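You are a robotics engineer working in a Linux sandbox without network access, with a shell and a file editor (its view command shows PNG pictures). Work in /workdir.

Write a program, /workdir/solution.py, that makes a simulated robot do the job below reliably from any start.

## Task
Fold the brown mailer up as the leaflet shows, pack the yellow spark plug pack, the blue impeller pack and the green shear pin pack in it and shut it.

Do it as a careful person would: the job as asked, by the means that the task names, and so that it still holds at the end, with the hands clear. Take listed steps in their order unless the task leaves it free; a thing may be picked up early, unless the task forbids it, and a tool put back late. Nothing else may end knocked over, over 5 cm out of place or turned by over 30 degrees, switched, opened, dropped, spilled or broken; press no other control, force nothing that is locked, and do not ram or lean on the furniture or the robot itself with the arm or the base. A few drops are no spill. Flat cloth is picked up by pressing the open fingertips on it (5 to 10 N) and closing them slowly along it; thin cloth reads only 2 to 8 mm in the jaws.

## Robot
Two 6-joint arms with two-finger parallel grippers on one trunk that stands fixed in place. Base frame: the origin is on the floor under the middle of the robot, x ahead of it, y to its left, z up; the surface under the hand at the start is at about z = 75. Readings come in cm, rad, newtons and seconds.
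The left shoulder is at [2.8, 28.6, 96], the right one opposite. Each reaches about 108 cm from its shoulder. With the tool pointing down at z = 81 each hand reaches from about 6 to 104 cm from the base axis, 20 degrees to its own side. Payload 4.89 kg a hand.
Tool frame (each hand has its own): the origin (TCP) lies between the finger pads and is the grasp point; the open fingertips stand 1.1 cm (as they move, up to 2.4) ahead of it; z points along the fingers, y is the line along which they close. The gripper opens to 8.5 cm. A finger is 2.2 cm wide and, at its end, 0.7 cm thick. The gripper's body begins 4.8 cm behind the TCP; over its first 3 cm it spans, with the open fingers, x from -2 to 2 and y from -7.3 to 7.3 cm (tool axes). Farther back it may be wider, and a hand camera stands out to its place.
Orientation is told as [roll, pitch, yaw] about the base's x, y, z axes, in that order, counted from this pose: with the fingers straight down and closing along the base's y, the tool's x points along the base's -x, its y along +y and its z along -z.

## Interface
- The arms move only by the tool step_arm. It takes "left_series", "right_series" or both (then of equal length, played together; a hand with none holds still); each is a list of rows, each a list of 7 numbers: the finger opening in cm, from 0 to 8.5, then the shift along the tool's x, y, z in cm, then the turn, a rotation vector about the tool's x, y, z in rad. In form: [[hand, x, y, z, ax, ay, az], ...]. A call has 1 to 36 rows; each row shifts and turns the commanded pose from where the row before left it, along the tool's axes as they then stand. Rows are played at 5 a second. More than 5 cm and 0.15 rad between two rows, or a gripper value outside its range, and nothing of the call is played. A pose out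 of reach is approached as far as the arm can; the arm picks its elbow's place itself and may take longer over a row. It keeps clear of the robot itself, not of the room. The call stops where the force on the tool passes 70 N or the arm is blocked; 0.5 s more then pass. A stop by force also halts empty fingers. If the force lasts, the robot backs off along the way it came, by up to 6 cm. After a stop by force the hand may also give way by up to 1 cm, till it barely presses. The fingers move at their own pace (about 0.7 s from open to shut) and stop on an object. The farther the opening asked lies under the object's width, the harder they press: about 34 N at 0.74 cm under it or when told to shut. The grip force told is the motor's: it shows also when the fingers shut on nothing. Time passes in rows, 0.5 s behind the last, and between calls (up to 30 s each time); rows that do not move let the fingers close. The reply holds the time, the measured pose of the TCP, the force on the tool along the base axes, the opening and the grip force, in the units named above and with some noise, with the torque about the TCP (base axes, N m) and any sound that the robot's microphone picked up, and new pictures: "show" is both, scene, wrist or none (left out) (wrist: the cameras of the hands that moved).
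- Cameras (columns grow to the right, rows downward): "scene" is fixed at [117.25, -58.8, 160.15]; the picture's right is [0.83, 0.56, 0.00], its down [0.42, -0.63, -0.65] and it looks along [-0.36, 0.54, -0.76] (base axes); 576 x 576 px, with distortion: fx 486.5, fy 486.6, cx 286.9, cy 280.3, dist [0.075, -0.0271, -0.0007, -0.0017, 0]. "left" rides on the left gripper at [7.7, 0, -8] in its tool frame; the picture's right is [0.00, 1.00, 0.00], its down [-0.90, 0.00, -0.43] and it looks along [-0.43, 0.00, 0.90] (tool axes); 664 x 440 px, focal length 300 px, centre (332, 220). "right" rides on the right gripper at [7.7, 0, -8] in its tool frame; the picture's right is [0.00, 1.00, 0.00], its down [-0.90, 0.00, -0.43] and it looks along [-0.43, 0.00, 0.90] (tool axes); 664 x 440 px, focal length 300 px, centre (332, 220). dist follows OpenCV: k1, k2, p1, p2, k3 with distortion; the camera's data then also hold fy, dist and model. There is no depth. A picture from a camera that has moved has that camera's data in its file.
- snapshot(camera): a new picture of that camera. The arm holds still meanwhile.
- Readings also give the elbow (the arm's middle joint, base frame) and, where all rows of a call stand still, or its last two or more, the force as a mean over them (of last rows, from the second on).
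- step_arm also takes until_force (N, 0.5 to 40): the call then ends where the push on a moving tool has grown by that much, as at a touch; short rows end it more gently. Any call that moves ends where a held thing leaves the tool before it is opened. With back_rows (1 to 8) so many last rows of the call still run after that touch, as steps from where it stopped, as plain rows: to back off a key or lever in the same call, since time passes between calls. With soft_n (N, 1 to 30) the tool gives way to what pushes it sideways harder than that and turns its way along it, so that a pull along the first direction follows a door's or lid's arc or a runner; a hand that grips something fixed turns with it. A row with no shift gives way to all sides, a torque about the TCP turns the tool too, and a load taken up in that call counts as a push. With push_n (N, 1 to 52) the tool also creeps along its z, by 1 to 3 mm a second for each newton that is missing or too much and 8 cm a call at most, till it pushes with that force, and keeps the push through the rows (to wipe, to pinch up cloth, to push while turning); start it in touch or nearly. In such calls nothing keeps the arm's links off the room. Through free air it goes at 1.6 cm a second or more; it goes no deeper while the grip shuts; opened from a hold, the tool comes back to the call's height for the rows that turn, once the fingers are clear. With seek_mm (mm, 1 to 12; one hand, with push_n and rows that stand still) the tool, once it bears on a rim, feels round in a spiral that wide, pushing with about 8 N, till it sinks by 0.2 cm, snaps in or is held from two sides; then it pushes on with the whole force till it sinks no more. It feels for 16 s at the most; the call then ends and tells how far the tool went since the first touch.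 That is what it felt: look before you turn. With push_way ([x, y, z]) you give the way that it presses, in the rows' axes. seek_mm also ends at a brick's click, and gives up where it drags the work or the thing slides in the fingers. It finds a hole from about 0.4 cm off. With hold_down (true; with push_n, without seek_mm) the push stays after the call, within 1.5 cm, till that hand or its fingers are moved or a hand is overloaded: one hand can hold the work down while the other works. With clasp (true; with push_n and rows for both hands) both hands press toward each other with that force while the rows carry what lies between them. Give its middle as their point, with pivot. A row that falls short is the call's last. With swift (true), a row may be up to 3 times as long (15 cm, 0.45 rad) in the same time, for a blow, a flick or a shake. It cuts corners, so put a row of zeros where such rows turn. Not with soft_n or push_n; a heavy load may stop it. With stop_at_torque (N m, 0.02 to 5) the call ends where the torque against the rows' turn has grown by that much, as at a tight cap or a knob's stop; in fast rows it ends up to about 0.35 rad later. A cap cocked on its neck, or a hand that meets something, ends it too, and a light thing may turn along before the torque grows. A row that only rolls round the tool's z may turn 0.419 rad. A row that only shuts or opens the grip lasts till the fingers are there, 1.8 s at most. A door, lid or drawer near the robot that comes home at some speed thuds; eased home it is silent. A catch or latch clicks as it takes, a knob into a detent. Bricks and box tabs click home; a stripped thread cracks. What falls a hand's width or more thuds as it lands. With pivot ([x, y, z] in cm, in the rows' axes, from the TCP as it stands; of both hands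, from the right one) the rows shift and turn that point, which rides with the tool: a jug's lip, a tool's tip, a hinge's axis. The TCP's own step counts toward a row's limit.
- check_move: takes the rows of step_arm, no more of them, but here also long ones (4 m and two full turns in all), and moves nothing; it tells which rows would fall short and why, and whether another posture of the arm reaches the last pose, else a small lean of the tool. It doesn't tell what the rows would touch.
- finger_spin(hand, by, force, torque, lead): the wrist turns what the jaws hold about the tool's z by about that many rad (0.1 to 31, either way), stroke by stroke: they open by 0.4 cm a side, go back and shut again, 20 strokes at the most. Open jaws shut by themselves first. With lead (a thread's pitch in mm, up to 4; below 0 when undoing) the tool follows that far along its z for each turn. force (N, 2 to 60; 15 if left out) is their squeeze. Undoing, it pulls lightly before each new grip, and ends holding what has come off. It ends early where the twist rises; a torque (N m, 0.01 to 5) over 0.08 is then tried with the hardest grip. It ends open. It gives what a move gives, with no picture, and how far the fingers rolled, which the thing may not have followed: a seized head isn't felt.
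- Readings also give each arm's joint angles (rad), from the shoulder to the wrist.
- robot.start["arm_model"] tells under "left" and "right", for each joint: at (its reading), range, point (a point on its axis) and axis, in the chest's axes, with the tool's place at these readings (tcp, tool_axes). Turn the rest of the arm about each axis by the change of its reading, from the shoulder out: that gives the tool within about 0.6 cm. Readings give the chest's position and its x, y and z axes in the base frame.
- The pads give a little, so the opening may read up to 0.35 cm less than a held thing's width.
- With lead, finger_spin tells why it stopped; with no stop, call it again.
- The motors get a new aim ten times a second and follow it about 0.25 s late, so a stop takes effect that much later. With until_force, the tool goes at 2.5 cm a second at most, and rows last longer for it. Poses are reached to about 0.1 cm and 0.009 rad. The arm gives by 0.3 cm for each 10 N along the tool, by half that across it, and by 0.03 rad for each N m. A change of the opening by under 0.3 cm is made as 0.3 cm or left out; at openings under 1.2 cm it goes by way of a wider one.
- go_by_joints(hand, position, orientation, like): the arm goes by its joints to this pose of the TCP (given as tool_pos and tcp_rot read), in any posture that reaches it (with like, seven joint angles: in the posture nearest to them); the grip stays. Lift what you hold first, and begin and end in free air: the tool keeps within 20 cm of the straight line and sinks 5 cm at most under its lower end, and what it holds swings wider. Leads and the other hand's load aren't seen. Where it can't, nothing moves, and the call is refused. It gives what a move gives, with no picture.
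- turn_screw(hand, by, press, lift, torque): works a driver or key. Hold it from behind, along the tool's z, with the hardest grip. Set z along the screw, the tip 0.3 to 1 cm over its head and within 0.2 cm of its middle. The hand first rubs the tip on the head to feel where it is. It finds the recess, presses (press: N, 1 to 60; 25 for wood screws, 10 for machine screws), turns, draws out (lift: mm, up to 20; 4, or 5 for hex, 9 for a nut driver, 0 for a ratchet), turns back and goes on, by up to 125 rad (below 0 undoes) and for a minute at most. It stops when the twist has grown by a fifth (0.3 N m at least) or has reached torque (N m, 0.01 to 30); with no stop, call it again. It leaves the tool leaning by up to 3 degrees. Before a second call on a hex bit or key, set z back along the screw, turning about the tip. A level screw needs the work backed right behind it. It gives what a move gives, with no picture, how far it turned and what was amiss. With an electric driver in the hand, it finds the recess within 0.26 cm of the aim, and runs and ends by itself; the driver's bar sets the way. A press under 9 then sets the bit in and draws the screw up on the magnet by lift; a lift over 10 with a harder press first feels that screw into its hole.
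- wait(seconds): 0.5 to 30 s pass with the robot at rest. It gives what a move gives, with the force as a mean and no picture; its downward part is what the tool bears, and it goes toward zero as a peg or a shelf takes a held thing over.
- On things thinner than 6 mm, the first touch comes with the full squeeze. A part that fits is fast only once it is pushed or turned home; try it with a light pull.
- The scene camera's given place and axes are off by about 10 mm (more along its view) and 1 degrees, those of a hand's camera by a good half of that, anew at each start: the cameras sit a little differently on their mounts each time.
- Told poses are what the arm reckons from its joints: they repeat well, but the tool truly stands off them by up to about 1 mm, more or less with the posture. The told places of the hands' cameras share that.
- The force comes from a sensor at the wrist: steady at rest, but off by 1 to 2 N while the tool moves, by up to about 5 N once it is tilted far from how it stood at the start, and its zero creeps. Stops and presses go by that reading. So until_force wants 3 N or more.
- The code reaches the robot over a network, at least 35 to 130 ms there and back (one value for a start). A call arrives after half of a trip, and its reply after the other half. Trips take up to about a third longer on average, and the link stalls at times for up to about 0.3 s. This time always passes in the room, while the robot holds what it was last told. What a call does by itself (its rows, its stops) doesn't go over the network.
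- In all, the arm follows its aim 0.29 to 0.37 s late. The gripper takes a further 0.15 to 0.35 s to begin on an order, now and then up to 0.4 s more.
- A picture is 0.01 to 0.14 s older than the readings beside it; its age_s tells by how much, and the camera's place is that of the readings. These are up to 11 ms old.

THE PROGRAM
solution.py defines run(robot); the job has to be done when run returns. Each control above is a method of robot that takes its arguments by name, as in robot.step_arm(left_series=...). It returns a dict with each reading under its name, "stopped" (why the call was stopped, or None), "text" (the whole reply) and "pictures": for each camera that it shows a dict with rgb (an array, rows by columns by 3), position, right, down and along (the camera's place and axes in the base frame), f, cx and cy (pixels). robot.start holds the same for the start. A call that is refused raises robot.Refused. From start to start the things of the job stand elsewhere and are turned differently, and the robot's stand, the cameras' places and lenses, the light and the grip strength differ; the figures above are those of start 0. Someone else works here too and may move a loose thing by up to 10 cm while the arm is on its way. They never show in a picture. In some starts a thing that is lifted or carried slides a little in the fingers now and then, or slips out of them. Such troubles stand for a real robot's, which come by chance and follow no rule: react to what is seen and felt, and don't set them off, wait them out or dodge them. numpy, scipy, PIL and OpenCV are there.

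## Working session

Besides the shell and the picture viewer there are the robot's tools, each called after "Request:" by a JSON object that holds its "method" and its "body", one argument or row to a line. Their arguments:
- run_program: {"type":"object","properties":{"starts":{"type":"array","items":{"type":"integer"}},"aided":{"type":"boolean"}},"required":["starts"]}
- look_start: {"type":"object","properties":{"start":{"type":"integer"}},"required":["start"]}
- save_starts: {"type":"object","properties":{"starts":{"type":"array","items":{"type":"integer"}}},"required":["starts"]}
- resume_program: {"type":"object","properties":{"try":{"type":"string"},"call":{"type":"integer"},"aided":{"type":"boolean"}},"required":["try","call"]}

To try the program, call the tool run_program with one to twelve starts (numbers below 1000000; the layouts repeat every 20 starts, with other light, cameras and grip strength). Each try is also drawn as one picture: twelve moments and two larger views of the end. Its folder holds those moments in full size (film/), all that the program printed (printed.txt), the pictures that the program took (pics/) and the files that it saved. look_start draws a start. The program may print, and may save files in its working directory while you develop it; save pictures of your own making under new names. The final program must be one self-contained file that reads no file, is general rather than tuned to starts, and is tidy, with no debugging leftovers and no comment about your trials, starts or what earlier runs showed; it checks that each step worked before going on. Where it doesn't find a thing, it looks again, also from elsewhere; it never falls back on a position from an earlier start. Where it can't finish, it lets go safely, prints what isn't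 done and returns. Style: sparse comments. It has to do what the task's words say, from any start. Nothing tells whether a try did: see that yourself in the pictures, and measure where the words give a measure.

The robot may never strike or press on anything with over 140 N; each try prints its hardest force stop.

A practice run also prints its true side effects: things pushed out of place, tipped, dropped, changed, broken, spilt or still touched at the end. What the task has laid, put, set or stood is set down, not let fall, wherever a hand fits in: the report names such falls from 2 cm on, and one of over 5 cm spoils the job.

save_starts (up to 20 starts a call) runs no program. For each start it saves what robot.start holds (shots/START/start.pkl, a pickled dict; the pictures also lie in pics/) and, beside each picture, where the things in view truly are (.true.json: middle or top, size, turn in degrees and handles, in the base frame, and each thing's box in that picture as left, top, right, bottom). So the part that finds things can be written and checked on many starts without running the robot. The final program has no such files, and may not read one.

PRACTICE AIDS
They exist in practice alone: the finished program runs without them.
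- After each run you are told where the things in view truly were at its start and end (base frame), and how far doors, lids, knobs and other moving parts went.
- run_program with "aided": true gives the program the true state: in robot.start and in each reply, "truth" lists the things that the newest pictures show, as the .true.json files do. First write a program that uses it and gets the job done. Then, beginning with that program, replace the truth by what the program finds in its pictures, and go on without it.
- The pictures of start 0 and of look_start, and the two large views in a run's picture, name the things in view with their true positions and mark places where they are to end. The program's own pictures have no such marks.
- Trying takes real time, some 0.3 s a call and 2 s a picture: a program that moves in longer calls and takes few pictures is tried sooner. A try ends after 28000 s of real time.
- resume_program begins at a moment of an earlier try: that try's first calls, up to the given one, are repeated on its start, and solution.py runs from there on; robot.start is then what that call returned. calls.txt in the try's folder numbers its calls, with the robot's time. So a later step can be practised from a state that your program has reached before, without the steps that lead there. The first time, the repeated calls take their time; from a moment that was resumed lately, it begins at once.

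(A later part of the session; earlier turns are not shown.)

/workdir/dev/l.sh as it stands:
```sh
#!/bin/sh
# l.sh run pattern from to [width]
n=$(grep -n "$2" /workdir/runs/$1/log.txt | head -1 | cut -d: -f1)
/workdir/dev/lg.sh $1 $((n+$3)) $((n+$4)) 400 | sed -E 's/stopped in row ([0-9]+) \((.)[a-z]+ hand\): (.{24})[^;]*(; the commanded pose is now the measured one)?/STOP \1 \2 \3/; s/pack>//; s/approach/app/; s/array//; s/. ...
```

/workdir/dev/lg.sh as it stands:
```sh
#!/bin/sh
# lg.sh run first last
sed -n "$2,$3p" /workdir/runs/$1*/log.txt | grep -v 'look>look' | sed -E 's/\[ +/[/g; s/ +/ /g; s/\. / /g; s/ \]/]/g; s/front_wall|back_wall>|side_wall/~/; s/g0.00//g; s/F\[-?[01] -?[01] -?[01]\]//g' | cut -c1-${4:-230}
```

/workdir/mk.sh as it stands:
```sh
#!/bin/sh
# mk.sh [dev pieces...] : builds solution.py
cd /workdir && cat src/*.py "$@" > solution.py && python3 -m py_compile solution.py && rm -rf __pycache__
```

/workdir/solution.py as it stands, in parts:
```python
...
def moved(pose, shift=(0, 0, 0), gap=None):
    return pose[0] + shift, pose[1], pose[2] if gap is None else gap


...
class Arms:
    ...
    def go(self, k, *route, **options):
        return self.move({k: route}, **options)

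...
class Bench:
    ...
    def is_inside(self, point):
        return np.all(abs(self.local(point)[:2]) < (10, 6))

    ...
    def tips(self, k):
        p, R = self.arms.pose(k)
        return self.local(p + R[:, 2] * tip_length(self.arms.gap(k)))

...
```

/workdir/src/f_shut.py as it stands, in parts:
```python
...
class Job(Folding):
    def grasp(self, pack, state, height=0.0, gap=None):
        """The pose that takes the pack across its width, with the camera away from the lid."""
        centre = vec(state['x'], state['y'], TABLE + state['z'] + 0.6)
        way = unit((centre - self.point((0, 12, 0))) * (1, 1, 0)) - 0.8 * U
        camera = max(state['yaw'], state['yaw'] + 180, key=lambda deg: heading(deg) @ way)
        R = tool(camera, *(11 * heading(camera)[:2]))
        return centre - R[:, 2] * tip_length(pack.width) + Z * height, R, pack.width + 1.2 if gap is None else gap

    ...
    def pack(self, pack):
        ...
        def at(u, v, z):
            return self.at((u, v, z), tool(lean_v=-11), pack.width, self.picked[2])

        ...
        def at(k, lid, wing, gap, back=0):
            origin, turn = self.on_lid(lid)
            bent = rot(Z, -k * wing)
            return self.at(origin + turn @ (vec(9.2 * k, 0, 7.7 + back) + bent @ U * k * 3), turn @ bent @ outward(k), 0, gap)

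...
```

```bash
cd /workdir && cat src/a_head.py src/c_arms.py
```

```text
"""Folds the mailer, packs the three spares packs in it and shuts it.

Units are cm, degrees and newtons. The mailer's frame has its origin on the table under the middle of the base,
u to the right as seen from the front wall, v toward the lid and z up.
"""
import re
from functools import partial
from itertools import product

import cv2
import numpy as np
from scipy.spatial.transform import Rotation

U, V, Z = np.eye(3)
TABLE = 75.0
CARD = 0.3
BOARD = 0.9
HAND = {1: 'right', -1: 'left'}


class Trouble(Exception):
    pass


def vec(*a):
    return np.array(a, float)


def unit(v):
    return np.asarray(v, float) / np.linalg.norm(v)


def rot(axis, deg):
    return cv2.Rodrigues(unit(axis) * np.radians(deg))[0]


def heading(deg):
    return vec(np.cos(np.radians(deg)), np.sin(np.radians(deg)), 0)


def wrap(deg, period=360):
    return (deg + period / 2) % period - period / 2


# ---------------------------------------------------------------- the arms

def tip_length(gap):
    """How far the fingertips stand ahead of the TCP at this opening."""
    return np.sqrt(5.75 ** 2 - (gap / 2 - 0.55) ** 2) - 3.3


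def tip_extent(R, way):
    return 1.1 * abs(R[:, 0] @ way) + 0.7 * abs(R[:, 1] @ way)


def tool(camera=-90, lean_u=0, lean_v=0):
    """Tool axes: pointing down with the camera toward that heading, then the wrist leant toward u and v."""
    x = heading(camera)
    R = np.column_stack([x, np.cross(-Z, x), -Z])
    lean = np.hypot(lean_u, lean_v)
    return rot((-lean_v, lean_u, 0), lean) @ R if lean > 1e-6 else R


def outward(k, lean=0):
    return tool(90 - 90 * k, lean * k)


def moved(pose, shift=(0, 0, 0), gap=None):
    return pose[0] + shift, pose[1], pose[2] if gap is None else gap


def trace(start, route, step, turn):
    """One pose (position, axes, opening) a row; a number in the route stands for so many rows at rest."""
    path = []
    for goal in route:
        if isinstance(goal, int):
            path += [start] * goal
            continue
        shift, spin = goal[0] - start[0], Rotation.from_matrix(start[1].T @ goal[1]).as_rotvec()
        n = int(np.ceil(max(np.linalg.norm(shift) / step, np.linalg.norm(spin) / turn, 1) - 1e-6))
        path += [(start[0] + shift * i / n, start[1] @ Rotation.from_rotvec(spin * i / n).as_matrix(), goal[2])
                 for i in range(1, n + 1)]
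        start = goal
    return path


def rows(start, path):
    return [[float(np.clip(b[2], 0, 8.5)), *(a[1].T @ (b[0] - a[0])).tolist(),
             *Rotation.from_matrix(a[1].T @ b[1]).as_rotvec().tolist()] for a, b in zip([start] + path, path)]


def padded(paths):
    count = max(map(len, paths.values()))
    return {k: path + path[-1:] * (count - len(path)) for k, path in paths.items()}, count


class Arms:
    """The hands are 1 (right) and -1 (left), like the sides of the mailer."""

    def __init__(self, robot):
        self.robot, self.reply, self.clicks = robot, robot.start, 0
        self.mounts = {camera: np.zeros(6) for camera in ('scene', 'left', 'right')}
        self.tints = {camera: np.zeros((80, 80)) for camera in self.mounts}
        self.aim = {k: (*self.pose(k), self.gap(k)) for k in HAND}

    def pose(self, k):
        turn = Rotation.from_euler('xyz', self.reply[HAND[k] + '_tcp_rot']).as_matrix()
        return np.array(self.reply[HAND[k] + '_tool_pos'], float), turn @ np.diag([-1.0, 1, -1])

    def force(self, k):
        return np.array(self.reply[HAND[k] + '_contact_force'], float)

    def gap(self, k):
        return float(np.clip(self.reply[HAND[k] + '_finger_gap'], 0, 8.5))

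    def note(self, reply):
        self.reply = reply
        self.clicks += sum(sounds.count('click') for sounds in re.findall('heard:.*', reply['text']))

    def sync(self, k):
        self.aim[k] = (*self.pose(k), self.aim[k][2])

    def move(self, routes, step=4.0, turn=0.14, carrying=False, **options):
        """Plays the hands' routes together. Returns whether that ended early, at a touch that was asked for."""
        paths, count = padded({k: trace(self.aim[k], route, step, turn) for k, route in routes.items()})
        for first in range(0, count, 36):
            series = {HAND[k] + '_series': rows(self.aim[k], path[first:first + 36]) for k, path in paths.items()}
            self.note(self.robot.step_arm(**series, **options))
            stopped = self.reply['stopped'] or ''
            row = re.search(r'row (\d+)', stopped)
            last = min(first + (int(row[1]) if row else 36), count) - 1
            self.aim.update({k: path[last] for k, path in paths.items()})
            if stopped:
                for k in HAND:
                    self.sync(k)
                if 'as was asked' in stopped:
                    return True
                if 'held thing left' in stopped and (not carrying or self.gap(1) > self.aim[1][2] + 0.4):
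                    return self.move({k: path[last:] for k, path in paths.items()}, step, turn, carrying, **options)
                raise Trouble(stopped)
            for k in paths:
                if f'{HAND[k]} hand out of reach' in self.reply['text'] and self.astray(k) > 0.6:
                    self.sync(k)
                    raise Trouble(f'the {HAND[k]} hand does not reach')
        for k in paths:
            if np.linalg.norm(self.force(k)) < 3 and self.astray(k) > 0.3:
                self.sync(k)
        return False

    def astray(self, k):
        """How far the hand stands off its aim, beyond what the force on it accounts for."""
        (p, R), (q, Q, _) = self.pose(k), self.aim[k]
        turned = Rotation.from_matrix(R.T @ Q).magnitude()
        return max(np.linalg.norm(p - q), 12 * turned) - np.linalg.norm(self.force(k)) / 20

    def reaches(self, routes):
        series = {HAND[k] + '_series': rows(self.aim[k], path) for k, path in padded(routes)[0].items()}
        return 'fall short' not in self.robot.check_move(**series)['text']

    def go(self, k, *route, **options):
        return self.move({k: route}, **options)

    def set_gap(self, k, gap):
        self.go(k, moved(self.aim[k], gap=gap))
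        return self.gap(k)

    def relax(self, k, gap):
        """Takes the load off the hand where it stands, and sets its opening."""
        self.go(k, (self.pose(k)[0], self.aim[k][1], gap))

    def drawn_back(self, k, by):
        return moved(self.aim[k], -by * self.aim[k][1][:, 2])

    def wait(self, seconds):
        self.note(self.robot.wait(seconds=seconds))

    def view(self, camera, reply=None):
        picture = (reply or self.robot.snapshot(camera=camera))['pictures'][camera]
        return View(camera, picture, self.mounts[camera], self.tints[camera])

    def overview(self):
        return [self.view(camera, self.reply is self.robot.start and self.reply) for camera in self.mounts]
```

```bash
cd /workdir && cat src/d_job.py
```

```text
# ---------------------------------------------------------------- finding and holding the mailer

FLAT = dict(x=65.0, y=0.0, yaw=-90.0, z=0.0, roll=0.0, **dict.fromkeys(Mailer.HINGES, 0.0))


def angles(hinge, low, high, step=6):
    return [{hinge: angle} for angle in range(low, high + 1, step)]


def hinged(origin, out, up, r, deg):
    """The point at r along a panel that has turned from out toward up, and the normal of its outer face."""
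    c, s = np.cos(np.radians(deg)), np.sin(np.radians(deg))
    return origin + r * (out * c + up * s), out * s - up * c


def require(condition, trouble):
    if not condition:
        raise Trouble(trouble)


class Bench:
    def __init__(self, robot):
        self.robot, self.arms = robot, Arms(robot)
        self.go, self.move = self.arms.go, self.arms.move
        self.state, self.doubts, self.packs = dict(FLAT), [], {}
        self.free = self.place = self.holder = self.picked = None

    @property
    def axes(self):
        return rot(Z, self.state['yaw'])

    def point(self, local):
        return vec(self.state['x'], self.state['y'], TABLE) + self.axes @ local

    def local(self, point):
        return (point - self.point((0, 0, 0))) @ self.axes

    def is_inside(self, point):
        return np.all(abs(self.local(point)[:2]) < (10, 6))

    def at(self, tips, R, gap=0.0, opening=None):
        """The pose with the middle of the fingertips, when they are gap apart, at that place in the mailer's frame."""
        return self.point(tips - R[:, 2] * tip_length(gap)), self.axes @ R, gap if opening is None else opening

    def touching(self, R, point, normal):
        tips = point + normal * (CARD / 2 + tip_extent(R, normal))
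        return self.at(np.maximum(tips, (-np.inf, -np.inf, 0.15 + tip_extent(R, Z))), R)

    def parked(self, k):
        return self.at((26 * k, -4, 20), tool())

    def tips(self, k):
        p, R = self.arms.pose(k)
        return self.local(p + R[:, 2] * tip_length(self.arms.gap(k)))

    def force(self, k):
        return self.arms.force(k) @ self.axes

    def survey(self):
        for x, y in (55, 22), (75, 22), (45, 45), (60, 30):
            if self.calibrate(self.arms.overview()):
                return
            self.move({k: [(vec(x, -k * y, TABLE + 32), tool(180), 0), 2] for k in HAND})
        raise Trouble('the flat mailer is not in sight')

    def calibrate(self, overview):
        """Finds the blank, and from three more views a hand how its camera really sits; maps table and packs."""
        spread = {'x': 3, 'y': 3, 'yaw': 8, **{(camera, i): 0.6 for camera in HAND.values() for i in range(6)}}
        rough, agree, share = find(overview, MAILER, FLAT, 54, 3, range(-180, 180, 10),
                                   {**spread, **{('scene', i): 1.2 for i in range(6)}})
        if agree < 120 or share < 0.75:
            return False
        self.state, views = {**FLAT, 'x': rough['x'], 'y': rough['y']}, []
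        for u, v, z, turned, lean in (17, -3, 25, False, 0), (16, 4, 22, True, 0), (24, -2, 14, False, 45):
            self.move({k: [self.at((u * k, v, z), outward(k) if turned else tool(lean_u=lean * k)), 2] for k in HAND})
            views += [self.arms.view(camera) for camera in HAND.values()]
        state = fit(views, MAILER, {**self.state, 'yaw': rough['yaw']}, spread)[0]
        if any(fit([view], MAILER, state, {'x': 0.01}, [3])[2] < 0.75 for view in views):
            return False
        for camera in HAND.values():
            self.arms.mounts[camera] += [state.pop((camera, i)) for i in range(6)]
        self.state = state
        views += [view for view in overview if view.camera != 'scene']
        free = morph(sum(sample(view.table, view.project(GRID, {})) for view in views) > 0, cv2.MORPH_OPEN, 3)
        blank = np.zeros(free.shape, np.uint8)
        for corners in MAILER.posed(MAILER.corners, state):
            cv2.fillConvexPoly(blank, cv2.convexHull(np.int32(np.round(corners - GRID[0, 0])[:, 1::-1])), 1)
        self.free = morph(free | morph(blank, cv2.MORPH_DILATE, 3), cv2.MORPH_CLOSE, 3)
        for pack in GREEN, YELLOW, BLUE:
            self.packs[pack] = self.spot(pack, views, {**state, 'z': BOARD}, 54)
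        return True

    def spot(self, pack, views, near, reach):
        """The pack's pose within reach of near, on the board, the table or the mailer's base; None if not seen."""
        state = {'x': near['x'], 'y': near['y'], 'z': near['z'], 'yaw': 0}
        spread = {'x': 1, 'y': 1, 'yaw': 15, 'z': 0.05}
        state = find(views, pack, state, reach, 1.5, range(0, 180, 30), spread)[0]
        place = vec(state['x'], state['y'], TABLE)
        cell = np.clip(np.round(place - GRID[0, 0])[:2].astype(int), 0, np.array(self.free.shape) - 1)
        level = CARD if self.is_inside(place) else 0 if self.free[tuple(cell)] else BOARD
        state, agree, share = fit(views, pack, {**state, 'z': level}, spread)
        return state if agree > 18 and share > 0.4 else None

    def room(self, areas, x, y, yaw):
        """The pose near this one in which these areas (u0, u1, v0, v1) of the mailer's frame lie on free table."""
        local = (GRID[:101, :101] - GRID[50, 50]) @ rot(Z, yaw)
        u, v = local[..., 0], local[..., 1]
        needed = np.any([(u >= u0) & (u <= u1) & (v >= v0) & (v <= v1) for u0, u1, v0, v1 in areas], 0)
        cost = cv2.filter2D(np.float32(~self.free), -1, np.float32(needed))
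        cost += 0.4 * (GRID[..., 0] - x) ** 2 + 0.1 * (GRID[..., 1] - y) ** 2
        return (*GRID[np.unravel_index(cost.argmin(), cost.shape)][:2], yaw)

    def look(self, hands, doubts=()):
        """Fits the mailer to new pictures from these hands; each doubt lists the ways some hinges may stand."""
        self.move({k: [1] for k in hands})
        views = [self.arms.view(HAND[k]).against(self.free) for k in hands]

        def refit(state):
            hinges = {hinge: 2 if abs(state[hinge]) > 5 else 1 for hinge in Mailer.HINGES}
            hinges.update({hinge: 4 for options in doubts for hinge in options[0]})
            return fit(views, MAILER, state, {'x': 0.8, 'y': 0.8, 'yaw': 3, **hinges})

        for displaced in False, True:
            state = self.state
            if displaced:
                yaws = state['yaw'] + np.arange(-40, 41, 8)
                state = find(views, MAILER, state, 14, 2, yaws, {'x': 1, 'y': 1, 'yaw': 4})[0]
            state, agree, share = refit(state)
            for _ in range(2 if doubts else 0):
                for options in doubts:
                    state = choose(views, state, options)
                state, agree, share = refit(state)
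            if agree > 30 and share > 0.72:
                self.state = state
                return views
        raise Trouble('the mailer does not look as expected')

    def press(self, k, u, v, R, force, gap=0, level=CARD):
        """Holds the card down at (u, v) so that it bears on the hand with about that force."""
        height, force = level + 0.05 + 1.1 * abs(R[2, 0]), self.axes @ force
        self.go(k, self.at((u, v, level + 8.7), R, gap), self.at((u, v, height + 0.9), R, gap),
                self.at((u, v, height + 0.1), R, gap), 2)
        zero = self.arms.force(k)
        self.go(k, moved(self.arms.aim[k], -force[2] / 30 * vec(0.15, 0, 1)), 2, step=0.35)
        self.go(k, moved(self.arms.aim[k], (self.arms.force(k) - zero - force) / 30), 2)
        require(self.arms.force(k)[2] - zero[2] > force[2] / 2, 'the card is not held down')

    def lift_off(self, k, by=10):
        self.go(k, (self.arms.pose(k)[0], *self.arms.aim[k][1:]), self.arms.drawn_back(k, by))

    def grip(self, k):
        """Takes the front wall from above; only then the other hand lets go of it."""
        if self.holder == k and self.arms.gap(k) > 0.15:
            return
        self.go(k, self.at((16 * k, -6.3, 14), outward(k, 20), 4))
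        if self.holder != -k:
            self.look([k])
        self.go(k, self.at((6.8 * k, -6.3, 10), outward(k, 20), 4))
        self.clasp(k)
        if self.holder == -k:
            self.release()
            self.go(-k, self.at((-20 * k, -6, 14), tool(lean_u=-45 * k)))
        self.holder = k

    def clasp(self, k):
        self.go(k, self.at((4.5 * k, -6.15, 3), outward(k, 20), 4), 1, step=1.5)
        require(0.15 < self.arms.set_gap(k, 0) < 0.7, 'the front wall is not in the fingers')
        self.state['front wall'] = 90

    def release(self):
        k, self.holder = self.holder, None
        self.arms.set_gap(k, 3.5)
        self.go(k, self.arms.drawn_back(k, 7))

    def slide(self, x, y, last):
        """Draws the mailer to that place by its front wall, and then turns it to that yaw."""
        p, R, _ = self.arms.aim[self.holder]
        p, R, route = self.local(p), self.axes.T @ R, []
        self.state.update(x=x, y=y)
        for yaw in np.linspace(self.state['yaw'], last, 2 + int(abs(self.state['yaw'] - last) / 10)):
            self.state['yaw'] = yaw
            route.append((self.point(p), self.axes @ R, 0))
        self.go(self.holder, *route, step=2, turn=0.08)

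    def tilt(self, side, about, deg):
        """The holder rolls the mailer about a line that far off its middle, to raise this side; returns its pose."""
        options = [{'roll': side * t, 'z': about * np.sin(np.radians(t))} for t in np.linspace(0, deg, 7)]
        for _ in range(3):
            p, R, _ = level = self.arms.aim[self.holder]
            turn, pivot = rot(self.axes @ -V, side * deg), self.point(-U * side * about)
            self.go(self.holder, (pivot + turn @ (p - pivot), turn @ R, 0), 2, step=1)
            view = self.arms.view(HAND[side]).against(self.free)
            if abs(choose([view], {**self.state, **options[-1]}, options)['roll']) > 0.7 * deg:
                return level
            self.lower(level, regrip=True)
            self.look([side])
        raise Trouble('the mailer slips in the fingers')

    def lower(self, level, regrip=False):
        if self.go(self.holder, level, step=1, until_force=10) or regrip:
            self.arms.set_gap(self.holder, 4)
            self.clasp(self.holder)

    def withdraw(self):
        """Sets down a held pack, unloads the card, and takes the hands clear; the holder goes last."""
        if self.picked and self.arms.gap(1) > self.arms.aim[1][2] + 0.3:
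            above = [moved(pose, Z * (TABLE + 13 - pose[0][2])) for pose in (self.arms.aim[1], self.picked)]
            self.go(1, *above, moved(self.picked, Z * 4))
            self.go(1, moved(self.picked, -Z * 0.3), step=0.3, until_force=4)
        self.picked = None
        for k in sorted(HAND, key=lambda k: (k == self.holder, self.arms.force(k)[2] > 8)):
            self.arms.relax(k, min(self.arms.gap(k) + 2, 8.5) if self.arms.gap(k) > 0.15 else 0)
            if self.tips(k)[2] < 19 or abs(self.tips(k)[0]) < 20:
                back = self.arms.drawn_back(k, 8)
                if not self.arms.reaches({k: [back]}):
                    back = moved(self.arms.aim[k], Z * 8)
                self.go(k, back, moved(back, Z * max(0, TABLE + 22 - back[0][2])), step=1.5)
        self.holder = None
        self.move({k: [self.parked(k)] for k in HAND})
```

```bash
cd /workdir && cat src/f_shut.py
```

```text
# ---------------------------------------------------------------- packing and shutting

SLOTS = {GREEN: (-3.0, -1), YELLOW: (3.8, 1), BLUE: (0.8, 0)}  # the u to set down at, and the side to push toward


class Job(Folding):
    def grasp(self, pack, state, height=0.0, gap=None):
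        """The pose that takes the pack across its width, with the camera away from the lid."""
        centre = vec(state['x'], state['y'], TABLE + state['z'] + 0.6)
        way = unit((centre - self.point((0, 12, 0))) * (1, 1, 0)) - 0.8 * U
        camera = max(state['yaw'], state['yaw'] + 180, key=lambda deg: heading(deg) @ way)
        R = tool(camera, *(11 * heading(camera)[:2]))
        return centre - R[:, 2] * tip_length(pack.width) + Z * height, R, pack.width + 1.2 if gap is None else gap

    def approach(self, pack):
        """Ends just over the pack, having seen it from there; looks round where it is not as last seen."""
        lookouts = [(24, 0), (3, -3), (38, 8), (38, -10)]
        state, near = self.packs[pack], 0
        for _ in range(12):
            if state is None:
                require(lookouts, f'the {pack.name} is not in sight')
                self.go(1, moved(self.arms.aim[1], Z * 6), self.at((*lookouts.pop(0), 22), tool(lean_v=-11)), 2)
                x, y, _ = self.arms.aim[1][0]
                state, near = self.spot(pack, [self.arms.view('right')], {'x': x, 'y': y, 'z': 0}, 36), 0
                continue
            u, v, _ = self.local(vec(state['x'], state['y'], TABLE))
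            if 10 < u < 18.5 and abs(v) < 12:
                self.go(1, moved(self.arms.aim[1], Z * 8), self.parked(1))
                self.shift(*self.point(U * (u - 21))[:2], self.state['yaw'])
                near = False
            over = self.grasp(pack, state, 5 if near else 12)
            self.go(1, moved(self.arms.aim[1], Z * max(0, over[0][2] - self.arms.aim[1][0][2])), over, 2)
            view = self.arms.view('right')
            seen = self.packs[pack] = self.spot(pack, [view], state, 13)
            stays = False
            if seen:
                turned = wrap(seen['yaw'] - state['yaw'], 90 if pack.length - pack.width < 0.5 else 180)
                seen['yaw'] = state['yaw'] + turned
                stays = max(abs(seen['x'] - state['x']), abs(seen['y'] - state['y']), abs(turned) / 8) < 1.5
            way = self.way_to_room(pack, view) if stays else None
            if way is not None:
                self.drag(pack, way)
            elif stays and near:
                return
            state, near = seen, stays and way is None
        raise Trouble(f'the {pack.name} does not lie still')

    def way_to_room(self, pack, view):
        """How the pack has to shift so that no wall or other pack is where a finger has to go; None if not at all."""
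        state = self.packs[pack]
        middle, turn = vec(state['x'], state['y'], TABLE), rot(Z, state['yaw'])
        if self.is_inside(middle):
            way = vec(SLOTS[pack][0], 0.35, 0) - self.local(middle)
            return None if np.all(abs(way) < (0.45, 1.5, 1)) else self.axes @ way
        for other in list(SLOTS)[list(SLOTS).index(pack) + 1:]:
            seen = self.spot(other, [view], state, 10)
            for along, across, _ in (other.posed(other.samples, seen)[0] - middle) @ turn if seen else []:
                if abs(along) < 1.8 and abs(across) < pack.width / 2 + 2:
                    return -1.8 * np.sign(across) * turn[:, 1]
        return None

    def drag(self, pack, way):
        """Draws the pack along by the fingertips on its top; the other hand holds the box down if it lies in there."""
        state, R = self.packs[pack], self.arms.aim[1][1]
        middle = vec(state['x'], state['y'], TABLE + state['z'] + pack.height)
        top = middle - R[:, 2] * tip_length(0), R, 0
        if self.is_inside(middle):
            self.press(-1, -9.2, 0, outward(-1, 45), (0, 0, 12), level=6.6)
        self.go(1, moved(top, Z * 6), 2, moved(top, Z * 3), 1)
        self.go(1, moved(top, -Z * 0.7), step=0.25, until_force=4)
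        self.go(1, *[moved(self.arms.aim[1], by) for by in (-Z * 0.25, way - Z * 0.25, way + Z * 2)], step=0.5)
        if self.is_inside(middle):
            self.go(-1, moved(self.arms.aim[-1], Z * 3), self.parked(-1))
        state.update(x=state['x'] + way[0], y=state['y'] + way[1])

    def is_packed(self, pack):
        state = self.packs[pack]
        return state and np.all(abs(self.local(pack.posed(pack.corners, state)[0]) - 0.3 * V) < (9, 5.5, 4))

    def pack(self, pack):
        self.doubts = []
        u, side = SLOTS[pack]
        if self.holder:
            self.shift(*self.room([(-13, 15, -8, 9), (-20, 20, 9, 22)], 53, min(self.place[1], 21), -90))
        self.approach(pack)
        self.pick(pack)
        self.set_down(pack, u)
        if side:
            start, end, R = u - (pack.width / 2 + 2) * side, (6.8 - pack.width) * side, tool(lean_v=-11)
            self.go(1, self.at((start, 0.35, 4.2), R), 3, self.at((start, 0.35, 1), R), 1,
                    self.at((end, 0.35, 1), R), 2, self.at((end - side * 0.6, 0.35, 1), R), step=1.5)
        self.go(1, moved(self.arms.aim[1], Z * 6), self.at((0, -1, 14), tool(lean_v=-11), 6))
        self.packs[pack] = self.spot(pack, self.look([1]), self.state, 12)
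        self.go(1, self.at((20, -3, 14), tool(lean_v=-11), 6))
        require(self.is_packed(pack), f'the {pack.name} does not lie in the mailer')

    def pick(self, pack):
        state, squeeze = self.packs[pack], pack.width - 0.8
        self.go(1, self.grasp(pack, state, 3.5))
        if self.go(1, self.grasp(pack, state), step=0.5, until_force=8):
            require(self.tips(1)[2] < state['z'] + pack.height - 0.55, 'a finger landed on something')
            self.go(1, moved(self.arms.aim[1], Z * 0.15))
        self.picked, self.packs[pack] = moved(self.arms.aim[1], gap=squeeze), None
        require(-0.45 < self.arms.set_gap(1, squeeze) - pack.width < 0.9, f'the {pack.name} is not in the fingers')

    def set_down(self, pack, u):
        """Lifts the held pack, sees how it sits in the fingers, and lowers it till it bears on the base."""
        def at(u, v, z):
            return self.at((u, v, z), tool(lean_v=-11), pack.width, self.picked[2])

        halt = (u, -1.5, 4) if abs(self.tips(1)[0]) < 10 else (20, -2, 5.5)
        self.go(1, moved(self.picked, Z * 2), moved(self.picked, Z * 4), at(*halt), 1, carrying=True)
        require(self.arms.gap(1) > self.picked[2] + 0.3, f'the {pack.name} slipped out')
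        x, y, z = self.point(halt - Z * 0.6)
        held = {'x': x, 'y': y, 'z': z - TABLE, 'yaw': self.state['yaw'] + 90}
        spread = {'x': 1, 'y': 1, 'z': 0.5, 'yaw': 1}
        seen, agree, _ = find(self.look([1, -1])[:1], pack, held, 3, 1, [held['yaw']], spread)
        v = 0.35 - (self.axes[:2, 1] @ (seen['x'] - x, seen['y'] - y) if agree > 15 else 0)
        over = [at(18.5, v, 9), at(u + 1, v, 9), at(u, v, 8.5)] if halt[0] > 10 else []
        self.go(1, *over, 1, *[at(u, v, z) for z in (7, 5.5, 4.2, 3.2) if z < 4 or over], carrying=True)
        self.go(1, at(u, v, 0.5), step=0.3, until_force=4, carrying=True)
        require(self.tips(1)[2] < 2.6, f'the {pack.name} does not go down')
        self.picked = None
        self.arms.set_gap(1, pack.width + 0.7)
        self.go(1, moved(self.arms.aim[1], Z * 3), 1, step=1.5)

    def shift(self, x, y, yaw):
        self.grip(-1)
        self.slide(x, y, yaw)
        self.release()
        self.move({k: [self.parked(k)] for k in HAND})

    def make_ready(self):
        """Brings the box farther out, where the hands can lean over it toward the robot."""
        self.doubts = []
        self.go(1, self.parked(1))
        self.shift(*self.room([(-13, 13, -8, 9), (-20, 20, 9, 22)], 61, min(self.place[1], 14), -106))
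        self.look([1, -1])

    def on_lid(self, lid, bend=None):
        """Origin and axes of the lid, or of the tuck flap at that bend: z runs along the panel, v out of its back."""
        back = rot(U, np.clip(self.state['back wall'], 87, 90) - 90)
        origin, turn = vec(0, 6.15, 0.15) + back @ Z * 6.29, back @ rot(U, lid)
        return (origin, turn) if bend is None else (origin + turn @ Z * 11.98, turn @ rot(U, bend))

    def wings(self):
        """Both hands bend the wings and bring the lid over till the wings are inside the side walls."""
        names = {k: HAND[k] + ' lid wing' for k in HAND}
        self.doubts = [angles('lid', 0, 60), *[angles(name, 0, 90, 15) for name in names.values()]]
        self.move({k: [self.at((18 * k, -4, 22), outward(k), 4)] for k in HAND})
        self.look([1, -1], self.doubts)

        def at(k, lid, wing, gap, back=0):
            origin, turn = self.on_lid(lid)
            bent = rot(Z, -k * wing)
            return self.at(origin + turn @ (vec(9.2 * k, 0, 7.7 + back) + bent @ U * k * 3), turn @ bent @ outward(k), 0, gap)

        def both(*keys):
            self.move({k: [key if isinstance(key, int) else at(k, *key) for key in keys] for k in HAND})

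        lid, bent = self.state['lid'], np.mean([self.state[name] for name in names.values()])
        both((lid, bent, 4, 9), 1, (lid, bent, 4), 1)
        both((lid, bent, 0))
        require(all(0.15 < self.arms.gap(k) < 0.7 for k in HAND), 'a wing is not in the fingers')
        upright = min(lid, 10)
        both((upright, bent, 0), *[(upright, wing, 0) for wing in np.linspace(bent, 96, 13)[1:]], 2,
             *[(deg, 96, 0) for deg in np.linspace(upright, 58, 10)[1:]], (58, 90, 0))
        self.arms.wait(5)
        both((50, 90, 0))
        both((50, 90, 2))
        both((50, 90, 2, 5), 1)
        self.move({k: [moved(self.arms.aim[k], self.axes @ U * 8 * k), self.at((22 * k, -4, 20), outward(k), 2)] for k in HAND})
        self.state.update({'lid': 42, **dict.fromkeys(names.values(), 88)})
        self.look([1, -1], self.doubts)
        require(self.state['lid'] > 27 and min(self.state[name] for name in names.values()) > 75, 'the wings are not inside')

    def back(self, point, normal):
        """Sets the right fingertips behind that point, so that the light box cannot give way."""
        R = tool(0, 45, 25)
        stop = self.touching(R, point, normal)
        self.go(1, self.at((20, 12, 16), R), moved(stop, self.axes @ vec(2, 2.5, 2)), stop)

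    def tuck_flap(self):
        """The left hand takes the flap from the side and bends it, while the right one backs the lid."""
        self.doubts = [angles('lid', 12, 72), angles('tuck flap', 0, 90, 10)]
        lid, bent = self.state['lid'], self.state['tuck flap']

        def at(lid, bend, u, gap):
            origin, turn = self.on_lid(lid, bend)
            return self.at(origin + turn @ vec(-u, 0, 3.2), turn @ np.column_stack([Z, -V, U]), 0, gap)

        origin, turn = self.on_lid(47)
        self.back(origin + turn @ Z * 2, turn @ V)
        self.go(-1, moved(at(lid, bent, 12, 3.5), Z * 4), at(lid, bent, 11.5, 3.5), 1, at(lid, bent, 6.3, 3.5), 1)
        require(0.15 < self.arms.set_gap(-1, 0) < 0.7, 'the tuck flap is not in the fingers')
        self.go(-1, *[at(*key, 6.3, 0) for key in np.linspace((lid, bent), (47, 95), 13)[1:]], 15,
                *[at(47, bend, 6.3, 0) for bend in (87, 78, 69, 60)])
        self.arms.set_gap(-1, 2.5)
        self.move({-1: [at(47, 60, 11.5, 2.5), 1, self.at((-17, -4, 22), outward(-1), 6)],
                   1: [self.arms.drawn_back(1, 14), self.at((24, -4, 20), outward(1))]})
        self.state.update({'lid': 42, 'tuck flap': 54})
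        self.look([1, -1], self.doubts)
        require(self.state['tuck flap'] > 30, 'the tuck flap is not bent')

    def shut(self):
        """One hand, astride the lid's front crease, guides the flap in and presses; the other backs the box."""
        def inside(lid):
            return 180 - lid - np.degrees(np.arcsin(12 * (1 - np.sin(np.radians(lid))) / 5.6))

        def astride(lid, bend, back=0, wider=0):
            (a, A), (b, B) = self.on_lid(lid), self.on_lid(lid, bend)
            a, b = a + A @ vec(0, 0.15, 9), b + B @ vec(0, 0.15, 3.8)
            across = unit(b - a)
            R = np.column_stack([-U, -across, np.cross(U, across)])
            return self.at((a + b) / 2 - R[:, 2] * back, R, min(np.linalg.norm(b - a) + wider, 8.5))

        def pressing(lid, lean):
            origin, turn = self.on_lid(lid)
            R = tool(180, lean_v=-lean)
            return self.at(origin + turn @ vec(0, 0.15, 9) - R[:, 1] * 2.6, R, 5.2)

        self.doubts = [[{'lid': lid, 'tuck flap': bend} for lid in range(24, 91, 6) for bend in (50, 68)]
                       + [{'lid': lid, 'tuck flap': inside(lid)} for lid in range(66, 91, 3)],
                       *[angles(HAND[k] + ' lid wing', 45, 90, 15) for k in HAND]]
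        lid, bend = self.state['lid'], self.state['tuck flap']
        self.back(vec(0, 6.3, 4.3), V)
        if bend < inside(max(lid, 62)) - 8:
            self.go(-1, astride(lid, bend, 7, 1.5), astride(lid, bend, 1.5, 1.5), astride(lid, bend, 0, 0.6), 1,
                    *[astride(*key) for key in np.linspace((lid, bend), (max(lid, 54), 118), 9)[1:]], 3)
            self.go(-1, *[astride(deg, 118) for deg in (57, 60, 63, 66, 69)], 2, pressing(70, 32), 2, pressing(72, 15))
        else:
            self.go(-1, moved(pressing(lid, 5), Z * 6), pressing(lid, 5))
        self.go(-1, *[pressing(deg, 5) for deg in (76, 80, 84, 87, 90, 92) if deg > lid], 10)
        self.lift_off(-1)
        self.lift_off(1)
        self.move({k: [self.at((24 * k, -6, 14), tool(lean_u=30 * k))] for k in HAND})
        self.arms.wait(4)
        self.state.update({'lid': 90, 'tuck flap': 90})
        self.look([1, -1], self.doubts)
        require(self.state['lid'] > 84 and self.state['tuck flap'] > 80, 'the lid does not stay shut')

    def steps(self):
        return [('raising the front wall', self.front_wall), ('raising the back wall', self.back_wall),
                *[(f'folding the {HAND[k]} ears in', partial(self.ears, k)) for k in (1, -1)],
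                *[(f'rolling the {HAND[k]} side wall', partial(self.side_wall, k)) for k in (-1, 1)],
                *[(f'packing the {pack.name}', partial(self.pack, pack)) for pack in SLOTS],
                ('setting the box ready', self.make_ready),
                ('bending the wings', self.wings), ('bending the tuck flap', self.tuck_flap),
                ('shutting the lid', self.shut)]

    def attempt(self, name, step):
        for tries in range(6):
            try:
                if tries:
                    self.withdraw()
                    self.look([1, -1], self.doubts)
                step()
                return True
            except (Trouble, self.robot.Refused) as trouble:
                print(f'{name}: {trouble}')
        return False


def run(robot):
    job = Job(robot)
    steps = job.steps()
    try:
        job.survey()
        while steps and job.attempt(*steps[0]):
            del steps[0]
        if steps:
            job.withdraw()
    except (Trouble, robot.Refused) as trouble:
        print(trouble)
    print('not done: ' + ', '.join(name for name, _ in steps) if steps else 'the mailer is packed and shut')
```

```bash
cd /workdir && cat src/e_fold.py
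```

```text
# ---------------------------------------------------------------- folding
# A crease keeps about 0.6 of the bend at which it is held for some seconds, so loose panels are bent far past square.

class Folding(Bench):
    def arc(self, R, origin, out, r, first, last, step=8):
        return [self.touching(R, *hinged(origin, out, Z, r, deg))
                for deg in np.linspace(first, last, int(np.ceil(abs(last - first) / step)) + 1)]

    def front_wall(self):
        self.doubts = [angles('front wall', 0, 90)]
        side = 1 if self.state['yaw'] > -100 else -1
        for turn, k in product((0, 30, 55), (side, -side)):
            R = rot(Z, turn * k) @ tool(lean_v=-30)
            if self.arms.reaches({
                    k: [self.at((4.5 * k, v, z), R) for v, z in ((-12, 10), (-16.5, 3), (-15.5, 0.7), (-3, 3))],
                    -k: [self.at((2 * k, 2, z), tool(lean_u=-30 * k)) for z in (12, 1)]}):
                break
        else:
            raise Trouble('the front wall is out of reach')
        leaning, watch = tool(lean_u=-30 * k), (10 * k, -12, 18)
        self.move({k: [self.at((18 * k, -12, 18), tool())], -k: [self.at((-2 * k, 2, 12), leaning)]})
        self.look([k, -k])
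        self.press(-k, 2 * k, 2, leaning, (0, 7, 32))
        for force in 14, 15, 16.5, 18, None:
            self.go(k, self.at(watch, tool()))
            self.look([k], self.doubts)
            if self.state['front wall'] > 17:
                break
            require(force, 'the front wall does not come off the table')
            self.prise(k, force)
        crease = vec(4.5 * k, -6.15, 0.15)
        self.go(k, self.at((4.5 * k, -15.5, 3), R), self.at((4.5 * k, -14.5, 0.7), R), 1,
                *self.arc(R, crease, -V, 5, 8, 150), step=3)
        self.arms.wait(8)
        self.go(k, *self.arc(R, crease, -V, 5, 150, 75, 12), self.at((4 * k, -12, 10), R), self.at(watch, tool()))
        self.state.update({'front wall': 85, 'left front ear': -8, 'right front ear': -8})
        self.look([k], self.doubts)
        require(self.state['front wall'] > 72, 'the front wall does not stand')
        self.lift_off(-k, 14)
        self.go(1, self.parked(1))

    def prise(self, k, force):
        """Presses a fingertip's side against the front wall's edge and lifts it by friction."""
        start = vec(3 * k, -14.3, 0)
        self.go(k, self.at(start + Z * 8, tool()), self.at(start + Z * 0.8, tool()), 1, self.at(start + Z * 0.3, tool()), 1)
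        zero = self.force(k)
        self.go(k, self.at(start - Z * 0.12, tool()), 2)
        height = self.tips(k)[2] + 0.06 if self.force(k)[2] - zero[2] > 1.5 else -0.08
        self.go(k, self.at(start + Z * height, tool()))
        advance = 0.8
        for _ in range(7):
            half = self.axes @ V * advance / 2
            self.go(k, moved(self.arms.aim[k], half), moved(self.arms.aim[k], 2 * half), 2)
            felt = zero[1] - self.force(k)[1]
            if felt > 0.85 * force:
                break
            advance = min(0.35, (force - felt) / 24)
        arm = vec(0, self.tips(k)[1] + 1.1 + 6.15, 0)
        route = [moved(self.arms.aim[k], self.axes @ (rot(-U, deg) @ arm - arm)) for deg in range(3, 46, 3)]
        route += [moved(route[-1], self.axes @ V * by) for by in (0.4, 0.8, 1.1)]
        self.go(k, *route, 2, self.at((4 * k, -15, 6.5), tool()))

    @staticmethod
    def behind(back=0):
        """The right hand's axes at the back panels; the slight turn keeps its forearm up off the packs."""
        return rot(-U, back) @ rot(Z, max(0, 10 - back / 2)) @ tool(lean_u=53)

    def sweep(self, *keys, step=6):
        """Poses of the right finger behind the back panels.

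        A key holds their angle, the distance from the crease, u, the finger's lean back and how far it reaches past.
        """
        poses = []
        for a, b in zip(keys, keys[1:]):
            for deg, r, u, back, past in np.linspace(a, b, int(np.ceil(abs(b[0] - a[0]) / step)) + 1)[1:]:
                R = self.behind(back)
                point, normal = hinged(vec(u, 6.15, 0.15), V, Z, r, deg)
                poses.append(self.touching(R, point + R[:, 2] * (0, past, past), normal))
        return poses

    def back_wall(self):
        self.doubts = [angles('back wall', 0, 90), angles('lid', -6, 24)]
        R = self.behind()
        self.grip(-1)
        y, yaw = min(self.state['y'] + 2, 18), np.interp(self.state['y'], (20, 32), (-90, -108))
        self.slide(*self.room([(-29, 29, -7, 12), (-17, 17, 12, 33), (17, 33, 20, 33)], 52, y, yaw))
        self.place = self.room([(-29, 29, -7, 12), (-20, 20, 12, 24)], 53, y, yaw)
        self.go(1, self.parked(1))
        self.look([1])
        level = self.tilt(1, 20, 9)
        self.go(1, self.at((16, 24, 10), R), self.at((11.2, 26.6, 5), R), self.at((10.9, 26.6, 0.8), R), 1,
                self.at((6.4, 25.9, 0.8), R), step=3)
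        self.lower(level)
        self.release()

        # the crease is broken with the base held; for the full bend the holder makes way, to the left side flap
        self.press(-1, -4, -1.5, tool(lean_u=-30), (0, 0, 20))
        low, eased, high = (9, 19.8, 6.4, 0, 3), (24, 19.8, 6.4, 0, 3), (75, 19.5, 6.6, 10, 2.8)
        self.go(1, *self.sweep(low, eased, high), 5, *self.sweep(high, low, eased), step=2.5)
        self.lift_off(-1)
        self.go(-1, self.at((-19.5, 0, 12), outward(-1, 25), 8.5))
        self.state.update({'front wall': 84, 'back wall': 28})
        self.look([-1], self.doubts)
        require(self.state['back wall'] > 18, 'the back wall does not lie on the finger')
        self.press(-1, -19.5, 0, outward(-1, 25), (0, 0, 25), 8.5)
        self.look([-1])

        def over(deg):
            return deg, 6.5, 8.2, 0, 0

        self.go(1, *self.sweep(eased, (55, 19.5, 6.4, 20, 3), (72, 19, 6.8, 38, 1), (73, 13, 7.5, 38, 0),
                               (76, 7.5, 8, 35, 0), (90, 6.5, 8.2, 22, 0), over(115), over(140)),
                *self.sweep(over(140), over(156), step=2), step=2.5)
        self.arms.wait(8)
        self.go(1, *self.sweep(over(156), over(115), (81, 7, 8.2, 28, 0)), self.at((19, 12, 9), self.behind(25)),
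                self.at((26, -2, 20), tool(lean_u=55)))
        self.state.update({'back wall': 86, 'lid': 1, 'left back ear': -14, 'right back ear': -14})
        self.look([1], self.doubts)
        require(self.state['back wall'] > 74, 'the back wall does not stand')
        self.lift_off(-1)

    def ears(self, k):
        names = {end: f'{HAND[k]} {name} ear' for end, name in ((-1, 'front'), (1, 'back'))}
        self.doubts = [angles(name, -12, 90, 17) for name in names.values()]
        self.grip(-k)
        self.slide(*self.place)
        self.look([k])
        for end, name in names.items():
            if self.state[name] < 72:
                self.ear(k, end)
                self.state[name] = 87
        self.go(k, self.at((17 * k, 0, 16), outward(k)))
        self.look([k], self.doubts)
        require(min(self.state[name] for name in names.values()) > 72, 'an ear is not folded in')

    def ear(self, k, end):
        R, first = rot(Z, -8 * k * end) @ tool(lean_u=47 * k), -52 if end > 0 else -40

        def at(deg, z):
            return self.touching(R, *hinged(vec(10 * k, 6.15 * end, z), U * k, -V * end, 4.9, deg))

        self.go(k, self.at((19 * k, 12 * end, 6), R), at(first, 3), 1,
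                *[at(deg, np.interp(deg, (50, 152), (3, 1.7))) for deg in np.linspace(first + 12, 152, 17)], step=3)
        self.arms.wait(6)
        self.go(k, *[at(deg, np.interp(deg, (90, 152), (1, 1.7))) for deg in np.linspace(152, 78, 7)],
                self.at((15 * k, 0, 4), R), self.at((19 * k, 0, 6), R))

    def side_wall(self, k):
        outer, top, inner = names = [f'{HAND[k]} {name}' for name in ('outer wall', 'wall top', 'inner wall')]
        locked = dict(zip(names, (90, 82, 97)))
        sprung = [(deg, 0, 0) for deg in range(0, 60, 10)] + [(50, 20, 30), (50, 45, 40), (50, 58, 22), (50, 38, 66)]
        self.doubts = [[locked] + [dict(zip(names, bends)) for bends in sprung]]
        out, R = U * k, tool(lean_u=45 * k)
        self.grip(-k)
        self.slide(*self.place)
        self.go(k, self.at((16 * k, -2, 18), tool()))
        self.look([k])
        if self.state[top] + self.state[inner] > 40:
            aside = moved(self.rolling(k, 64), self.axes @ out * 7)
            self.go(k, moved(aside, Z * 8), aside, *[self.rolling(k, deg) for deg in range(64, 89, 8)], step=2)
        else:
            self.go(k, self.at(out * 26 + Z * 12, R))
            about = 20 if self.state[f'{HAND[-k]} outer wall'] < 45 else 10.5
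            level = self.state[outer] < 20 and self.tilt(k, about, np.degrees(6.6 / (about + 23.5)))
            self.go(k, self.at(out * 25.5 + Z * 1.9, R), 1, self.at(out * 21.5 + Z * 1.9, R), step=3)
            if level:
                self.lower(level)
            self.go(k, *self.arc(R, out * 10.33 + Z * 0.15, out, 10.2, 24, 88), 1)
            self.state.update(zip(names, (85, 6, 5)))
            self.look([k], [[{outer: 0}, {outer: 85}]])
            require(self.state[outer] > 60, 'the side flap did not come up')
            self.go(k, *[self.rolling(k, 2, gap) for gap in np.linspace(1, 8.2, 9)], 3,
                    *[self.rolling(k, deg) for deg in range(8, 89, 8)])
        self.go(k, *[self.rolling(k, deg) for deg in range(92, 153, 4)], 1)
        self.lock(k)
        self.go(k, self.at((14 * k, -2, 16), tool()))
        self.state.update({**locked, 'front wall': 90, 'back wall': 88})
        self.state.update({f'{HAND[k]} {name} ear': 90 for name in ('front', 'back')})
        self.look([k], self.doubts)
        require(self.state[outer] > 80, 'the side wall does not stand')

    def astride(self, k, inner, lean, gap=None):
        """The inner fingertip at that point and, unless a gap is given, the outer pad on the outer wall."""
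        across = U * k * np.cos(np.radians(lean)) - Z * np.sin(np.radians(lean))
        if gap is None:
            gap = (10.5 + 3.7 * np.sin(np.radians(max(0, -lean))) - inner[0] * k) / (across[0] * k)
        return self.at(inner + across * gap / 2, tool(lean_u=lean * k), gap)

    def rolling(self, k, deg, gap=8.2):
        """The pose that holds the outer wall upright and the inner wall bent over by deg."""
        top, _ = hinged(vec(10.33 * k, 0, 6.45), Z, -U * k, 0.67, min(deg * 0.8, 90))
        point, normal = hinged(top, Z, -U * k, np.interp(deg, (0, 45, 90, 130, 152), (4, 5.1, 5.1, 5.2, 5.4)), deg)
        lean = np.interp(deg, (0, 60, 90, 120, 152), (45, 45, 35, 20, -8))
        inner = point + normal * (0.15 + 0.75 * max(0, np.cos(np.radians(deg + lean))))
        return self.astride(k, inner, lean, np.interp(deg, (72, 88), (gap, 7.6)) if deg < 90 else None)

    def lock(self, k):
        """Squeezes the inner wall home, with the hand leant so that its palm can then press the tabs in."""
        def at(u, z, lean_u, gap):
            return self.at((u * k, 1.5, z), rot(V, lean_u * k) @ tool(lean_v=-35), 1, gap)

        clicks = self.arms.clicks + 2
        self.go(k, *[self.astride(k, vec(u * k, 0, 2), -8) for u in np.linspace(7.4, 8.9, 4)])
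        for squeeze in 0.75, 0, 0, 0:
            self.go(k, at(9.9, 2.4, -4, 2), at(10, 1.9, -4, 2), at(10.1, 1.9, -4, squeeze), 3, at(10.4, 2, 0, squeeze), 4)
            if self.arms.gap(k) < 1:
                break
        require(0.7 < self.arms.gap(k) < 1.2, 'the inner wall is not down')
        for z, gap in (0.8, squeeze), *product((0.5, 0.1, -0.3), (1.3, 0.75)), (-0.6, 1.3), (-0.6, 0):
            if self.arms.clicks < clicks:
                self.go(k, at(10.4 if gap > 1 else 10.2, z, 0, gap), 4, step=0.25)
        self.arms.relax(k, self.arms.aim[k][2])
        self.arms.set_gap(k, 2.5)
        self.go(k, at(10, 3, 0, 2.5), self.at((10 * k, 0, 10), tool(lean_v=-10), 2.5))
        require(self.arms.clicks >= clicks - 1, 'the tabs did not click')
```

```bash
cd /workdir && ls runs/065_start43 | head -20; dev/l.sh 065_start43 "== 6" 1 80 110 | grep -v '^ spot\|^ look' | sed -n 8,70p | grep -v drag; echo; dev/l.sh 065_start43 "== 8" 1 80 110 | grep -v '^ spot\|^ look'| grep -v drag | sed -n 5,60p
```

```text
belief.pkl
calls.txt
film
film.png
log.txt
pics
printed.txt
solution.py
174 351s pick R[40.47 6.84 1.76]g5.45 | 
175 353s pick>set_gap R[40.43 6.84 1.57]g4.20 | 
176 358s sd R[6.47 0.2 8.75]g4.20 | 
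177 359s sd>set_gap R[6.49 0.15 9.02]g5.67 | 
TROUBLE 6 177 dropped on purpose
178 361s withdraw>relax R[6.42 -0.03 9.57]g7.67 | 
179 withdraw>reaches ok
180 363s withdraw R[6.54 -1.57 20.67]g7.67 | 
181 364s withdraw>relax L[-26.19 -3.88 20.18] | 
182 366s withdraw R[26.01 -4.07 20.04] L[-26.11 -3.96 20.07] | 
186 369s app R[24.02 -0.1 22.07] | 
188 372s app R[3.01 -3.09 21.99] | 
190 374s app R[6.82 -1.08 13.13]g5.35 | 
199 398s app R[-2.99 0.26 13.2]g5.47 | 
201 400s app R[-1.26 0.31 13.2]g5.45 | 
210 421s app R[-2.98 0.32 13.15]g5.45 | 
212 423s app R[-2.73 0.43 6.1]g5.45 | 
214 424s pick R[-2.73 0.44 4.67]F[0 0 2]g5.45 | 
215 426s pick R[-2.73 0.45 1.17]g5.45 | 
216 428s pick>set_gap R[-2.75 0.49 0.97]g4.20 | 
217 430s sd>set_down R[-2.97 -1.51 3.97]g4.20 | 
221 432s sd>set_down R[-3 0.05 3.13]g4.20 | 
222 435s sd>set_down R[-2.98 0.07 0.98]g4.20 | STOP 9 r the force on the tool ch; the commanded pose now lies 
223 437s sd>set_down>set_gap R[-2.98 0.05 1.08]g4.88 | 
224 438s sd>set_down R[-2.96 0.04 4.06]g4.88 | 
225 442s pack R[-2.01 0.29 0.97] | 
226 444s pack R[0.04 -1.03 14.02]g6.05 | 
229 447s pack R[20.01 -3.06 13.99]g6.05 | 
== 7 packing the yellow spark plug pack after call 229 t=447
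230 451s app R[41.58 -8.16 13.66]g3.85 | 
232 453s app R[41.48 -8.16 6.61]g3.85 | 
234 454s pick R[41.4 -8.24 5.15]g3.85 | 
235 456s pick R[41.52 -8.19 1.66]g3.85 | 
236 458s pick>set_gap R[41.5 -8.2 1.54]g2.60 | 
237 462s sd R[7.22 0.24 8.62]g2.60 | 

295 556s pick>set_gap R[41.11 -0.78 1.4]g5.33 | 
296 561s sd R[3.32 0.35 8.69]g5.33 | 
297 562s sd>set_gap R[3.33 0.28 9.08]g6.92 | 
TROUBLE 8 297 dropped on purpose
298 564s withdraw>relax R[3.33 0.17 9.63]g8.50 | 
299 withdraw>reaches ok
300 566s withdraw R[3.38 -1.32 20.88]g8.50 | 
301 567s withdraw>relax L[-26.05 -3.94 19.99] | 
302 569s withdraw R[26.1 -3.96 19.97] L[-25.95 -4 20.01] | 
306 573s app R[24.09 0.07 21.99] | 
308 575s app R[2.41 -0.29 13.12]g6.65 | 
317 596s app R[0.79 0.39 13.21]g6.60 | 
319 598s app R[1.07 0.31 6.2]g6.60 | 
321 599s pick R[1.06 0.32 4.79]g6.60 | 
322 601s pick R[1.05 0.25 1.25]F[0 0 2]g6.60 | 
323 603s pick>set_gap R[1.06 0.3 1.01]g5.33 | 
324 604s sd>set_down R[0.8 -1.43 3.99]g5.33 | 
328 607s sd>set_down R[0.81 0.39 3.16]g5.33 | 
329 610s sd>set_down R[0.79 0.33 1.01]F[0 0 2]g5.33 | STOP 9 r the force on the tool ch; the commanded pose no
330 611s sd>set_down>set_gap R[0.79 0.3 1.17]g6.12 | 
331 612s sd>set_down R[0.76 0.33 4.14]g6.12 | 
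332 614s pack R[-0 -0.97 14]g6.12 | 
335 616s pack R[20.01 -2.9 13.99]g6.12 | 
end {'front': 89.8, 'back': 89.5, 'lid': -0.3, 'flap': -0.8, 'RfrontE': 89.6, 'RbackE': 89.5, 'Rwing': 0.1, 'R
```

```bash
cd /workdir && grep -h TROUBLE runs/05[2-4]_start*/log.txt | cut -c1-120 | head -20; python3 - <<'E'
import sys
sys.path.insert(0,'dev'); from ed import Ed
e=Ed('f_shut.py')
e("""        halt = (u, -1.5, 4) if abs(self.tips(1)[0]) < 10 else (20, -2, 5.5)
        self.go(1, moved(self.picked, Z * 2), moved(self.picked, Z * 4), at(*halt), 1, carrying=True)
""","""        halt = 20, -2, 5.5
        out = [moved(self.picked, Z * 8), at(18.5, 0, 9)] if self.is_inside(self.picked[0]) else []
        self.go(1, moved(self.picked, Z * 2), moved(self.picked, Z * 4), *out, at(*halt), 1, carrying=True)
""")
e("""        over = [at(18.5, v, 9), at(u + 1, v, 9), at(u, v, 8.5)] if halt[0] > 10 else []
        self.go(1, *over, 1, *[at(u, v, z) for z in (7, 5.5, 4.2, 3.2) if z < 4 or over], carrying=True)
""","""        self.go(1, at(18.5, v, 9), at(u + 1, v, 9), at(u, v, 8.5), 1, *[at(u, v, z) for z in (7, 5.5, 4.2, 3.2)],
                carrying=True)
""")
e("""    def grasp(self, pack, state, height=0.0, gap=None):""","""    def grasp(self, pack, state, height=0.0):""")
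e("""R, pack.width + 1.2 if gap is None else gap""","""R, pack.width + 1.2""")
E
./mk.sh dev/dbg.py dev/opt.py; wc -l solution.py
```

```text
TROUBLE stopped in row 4 (left hand): the force on the tool passed its limit at 70 N (the readings are from after the st
TROUBLE the left hand does not reach
TROUBLE stopped in row 18 (left hand): the arm was blocked (forearm on something outside); the commanded pose is now the
TROUBLE the front wall is out of reach
TROUBLE the front wall is out of reach
TROUBLE the yellow spark plug pack does not lie in the mailer
TROUBLE a finger landed on something
TROUBLE a finger landed on something
TROUBLE stopped in row 14 (right hand): the held thing left the tool; the commanded pose is now the measured one
TROUBLE stopped in row 16 (right hand): the force on the tool passed its limit at 70 N (the readings are from after the 
TROUBLE the blue impeller pack is not in the fingers
TROUBLE the blue impeller pack does not lie still
TROUBLE the blue impeller pack does not lie still
TROUBLE stopped in row 5 (right hand): the force on the tool passed its limit at 76 N (the readings are from after the s
TROUBLE the yellow spark plug pack does not lie in the mailer
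TROUBLE a finger landed on something
TROUBLE a finger landed on something
TROUBLE stopped in row 13 (left hand): the force on the tool passed its limit at 72 N (the readings are from after the s
TROUBLE a finger landed on something
TROUBLE stopped in row 13 (right hand): the force on the tool passed its limit at 70 N (the readings are from after the 
1305 solution.py
```

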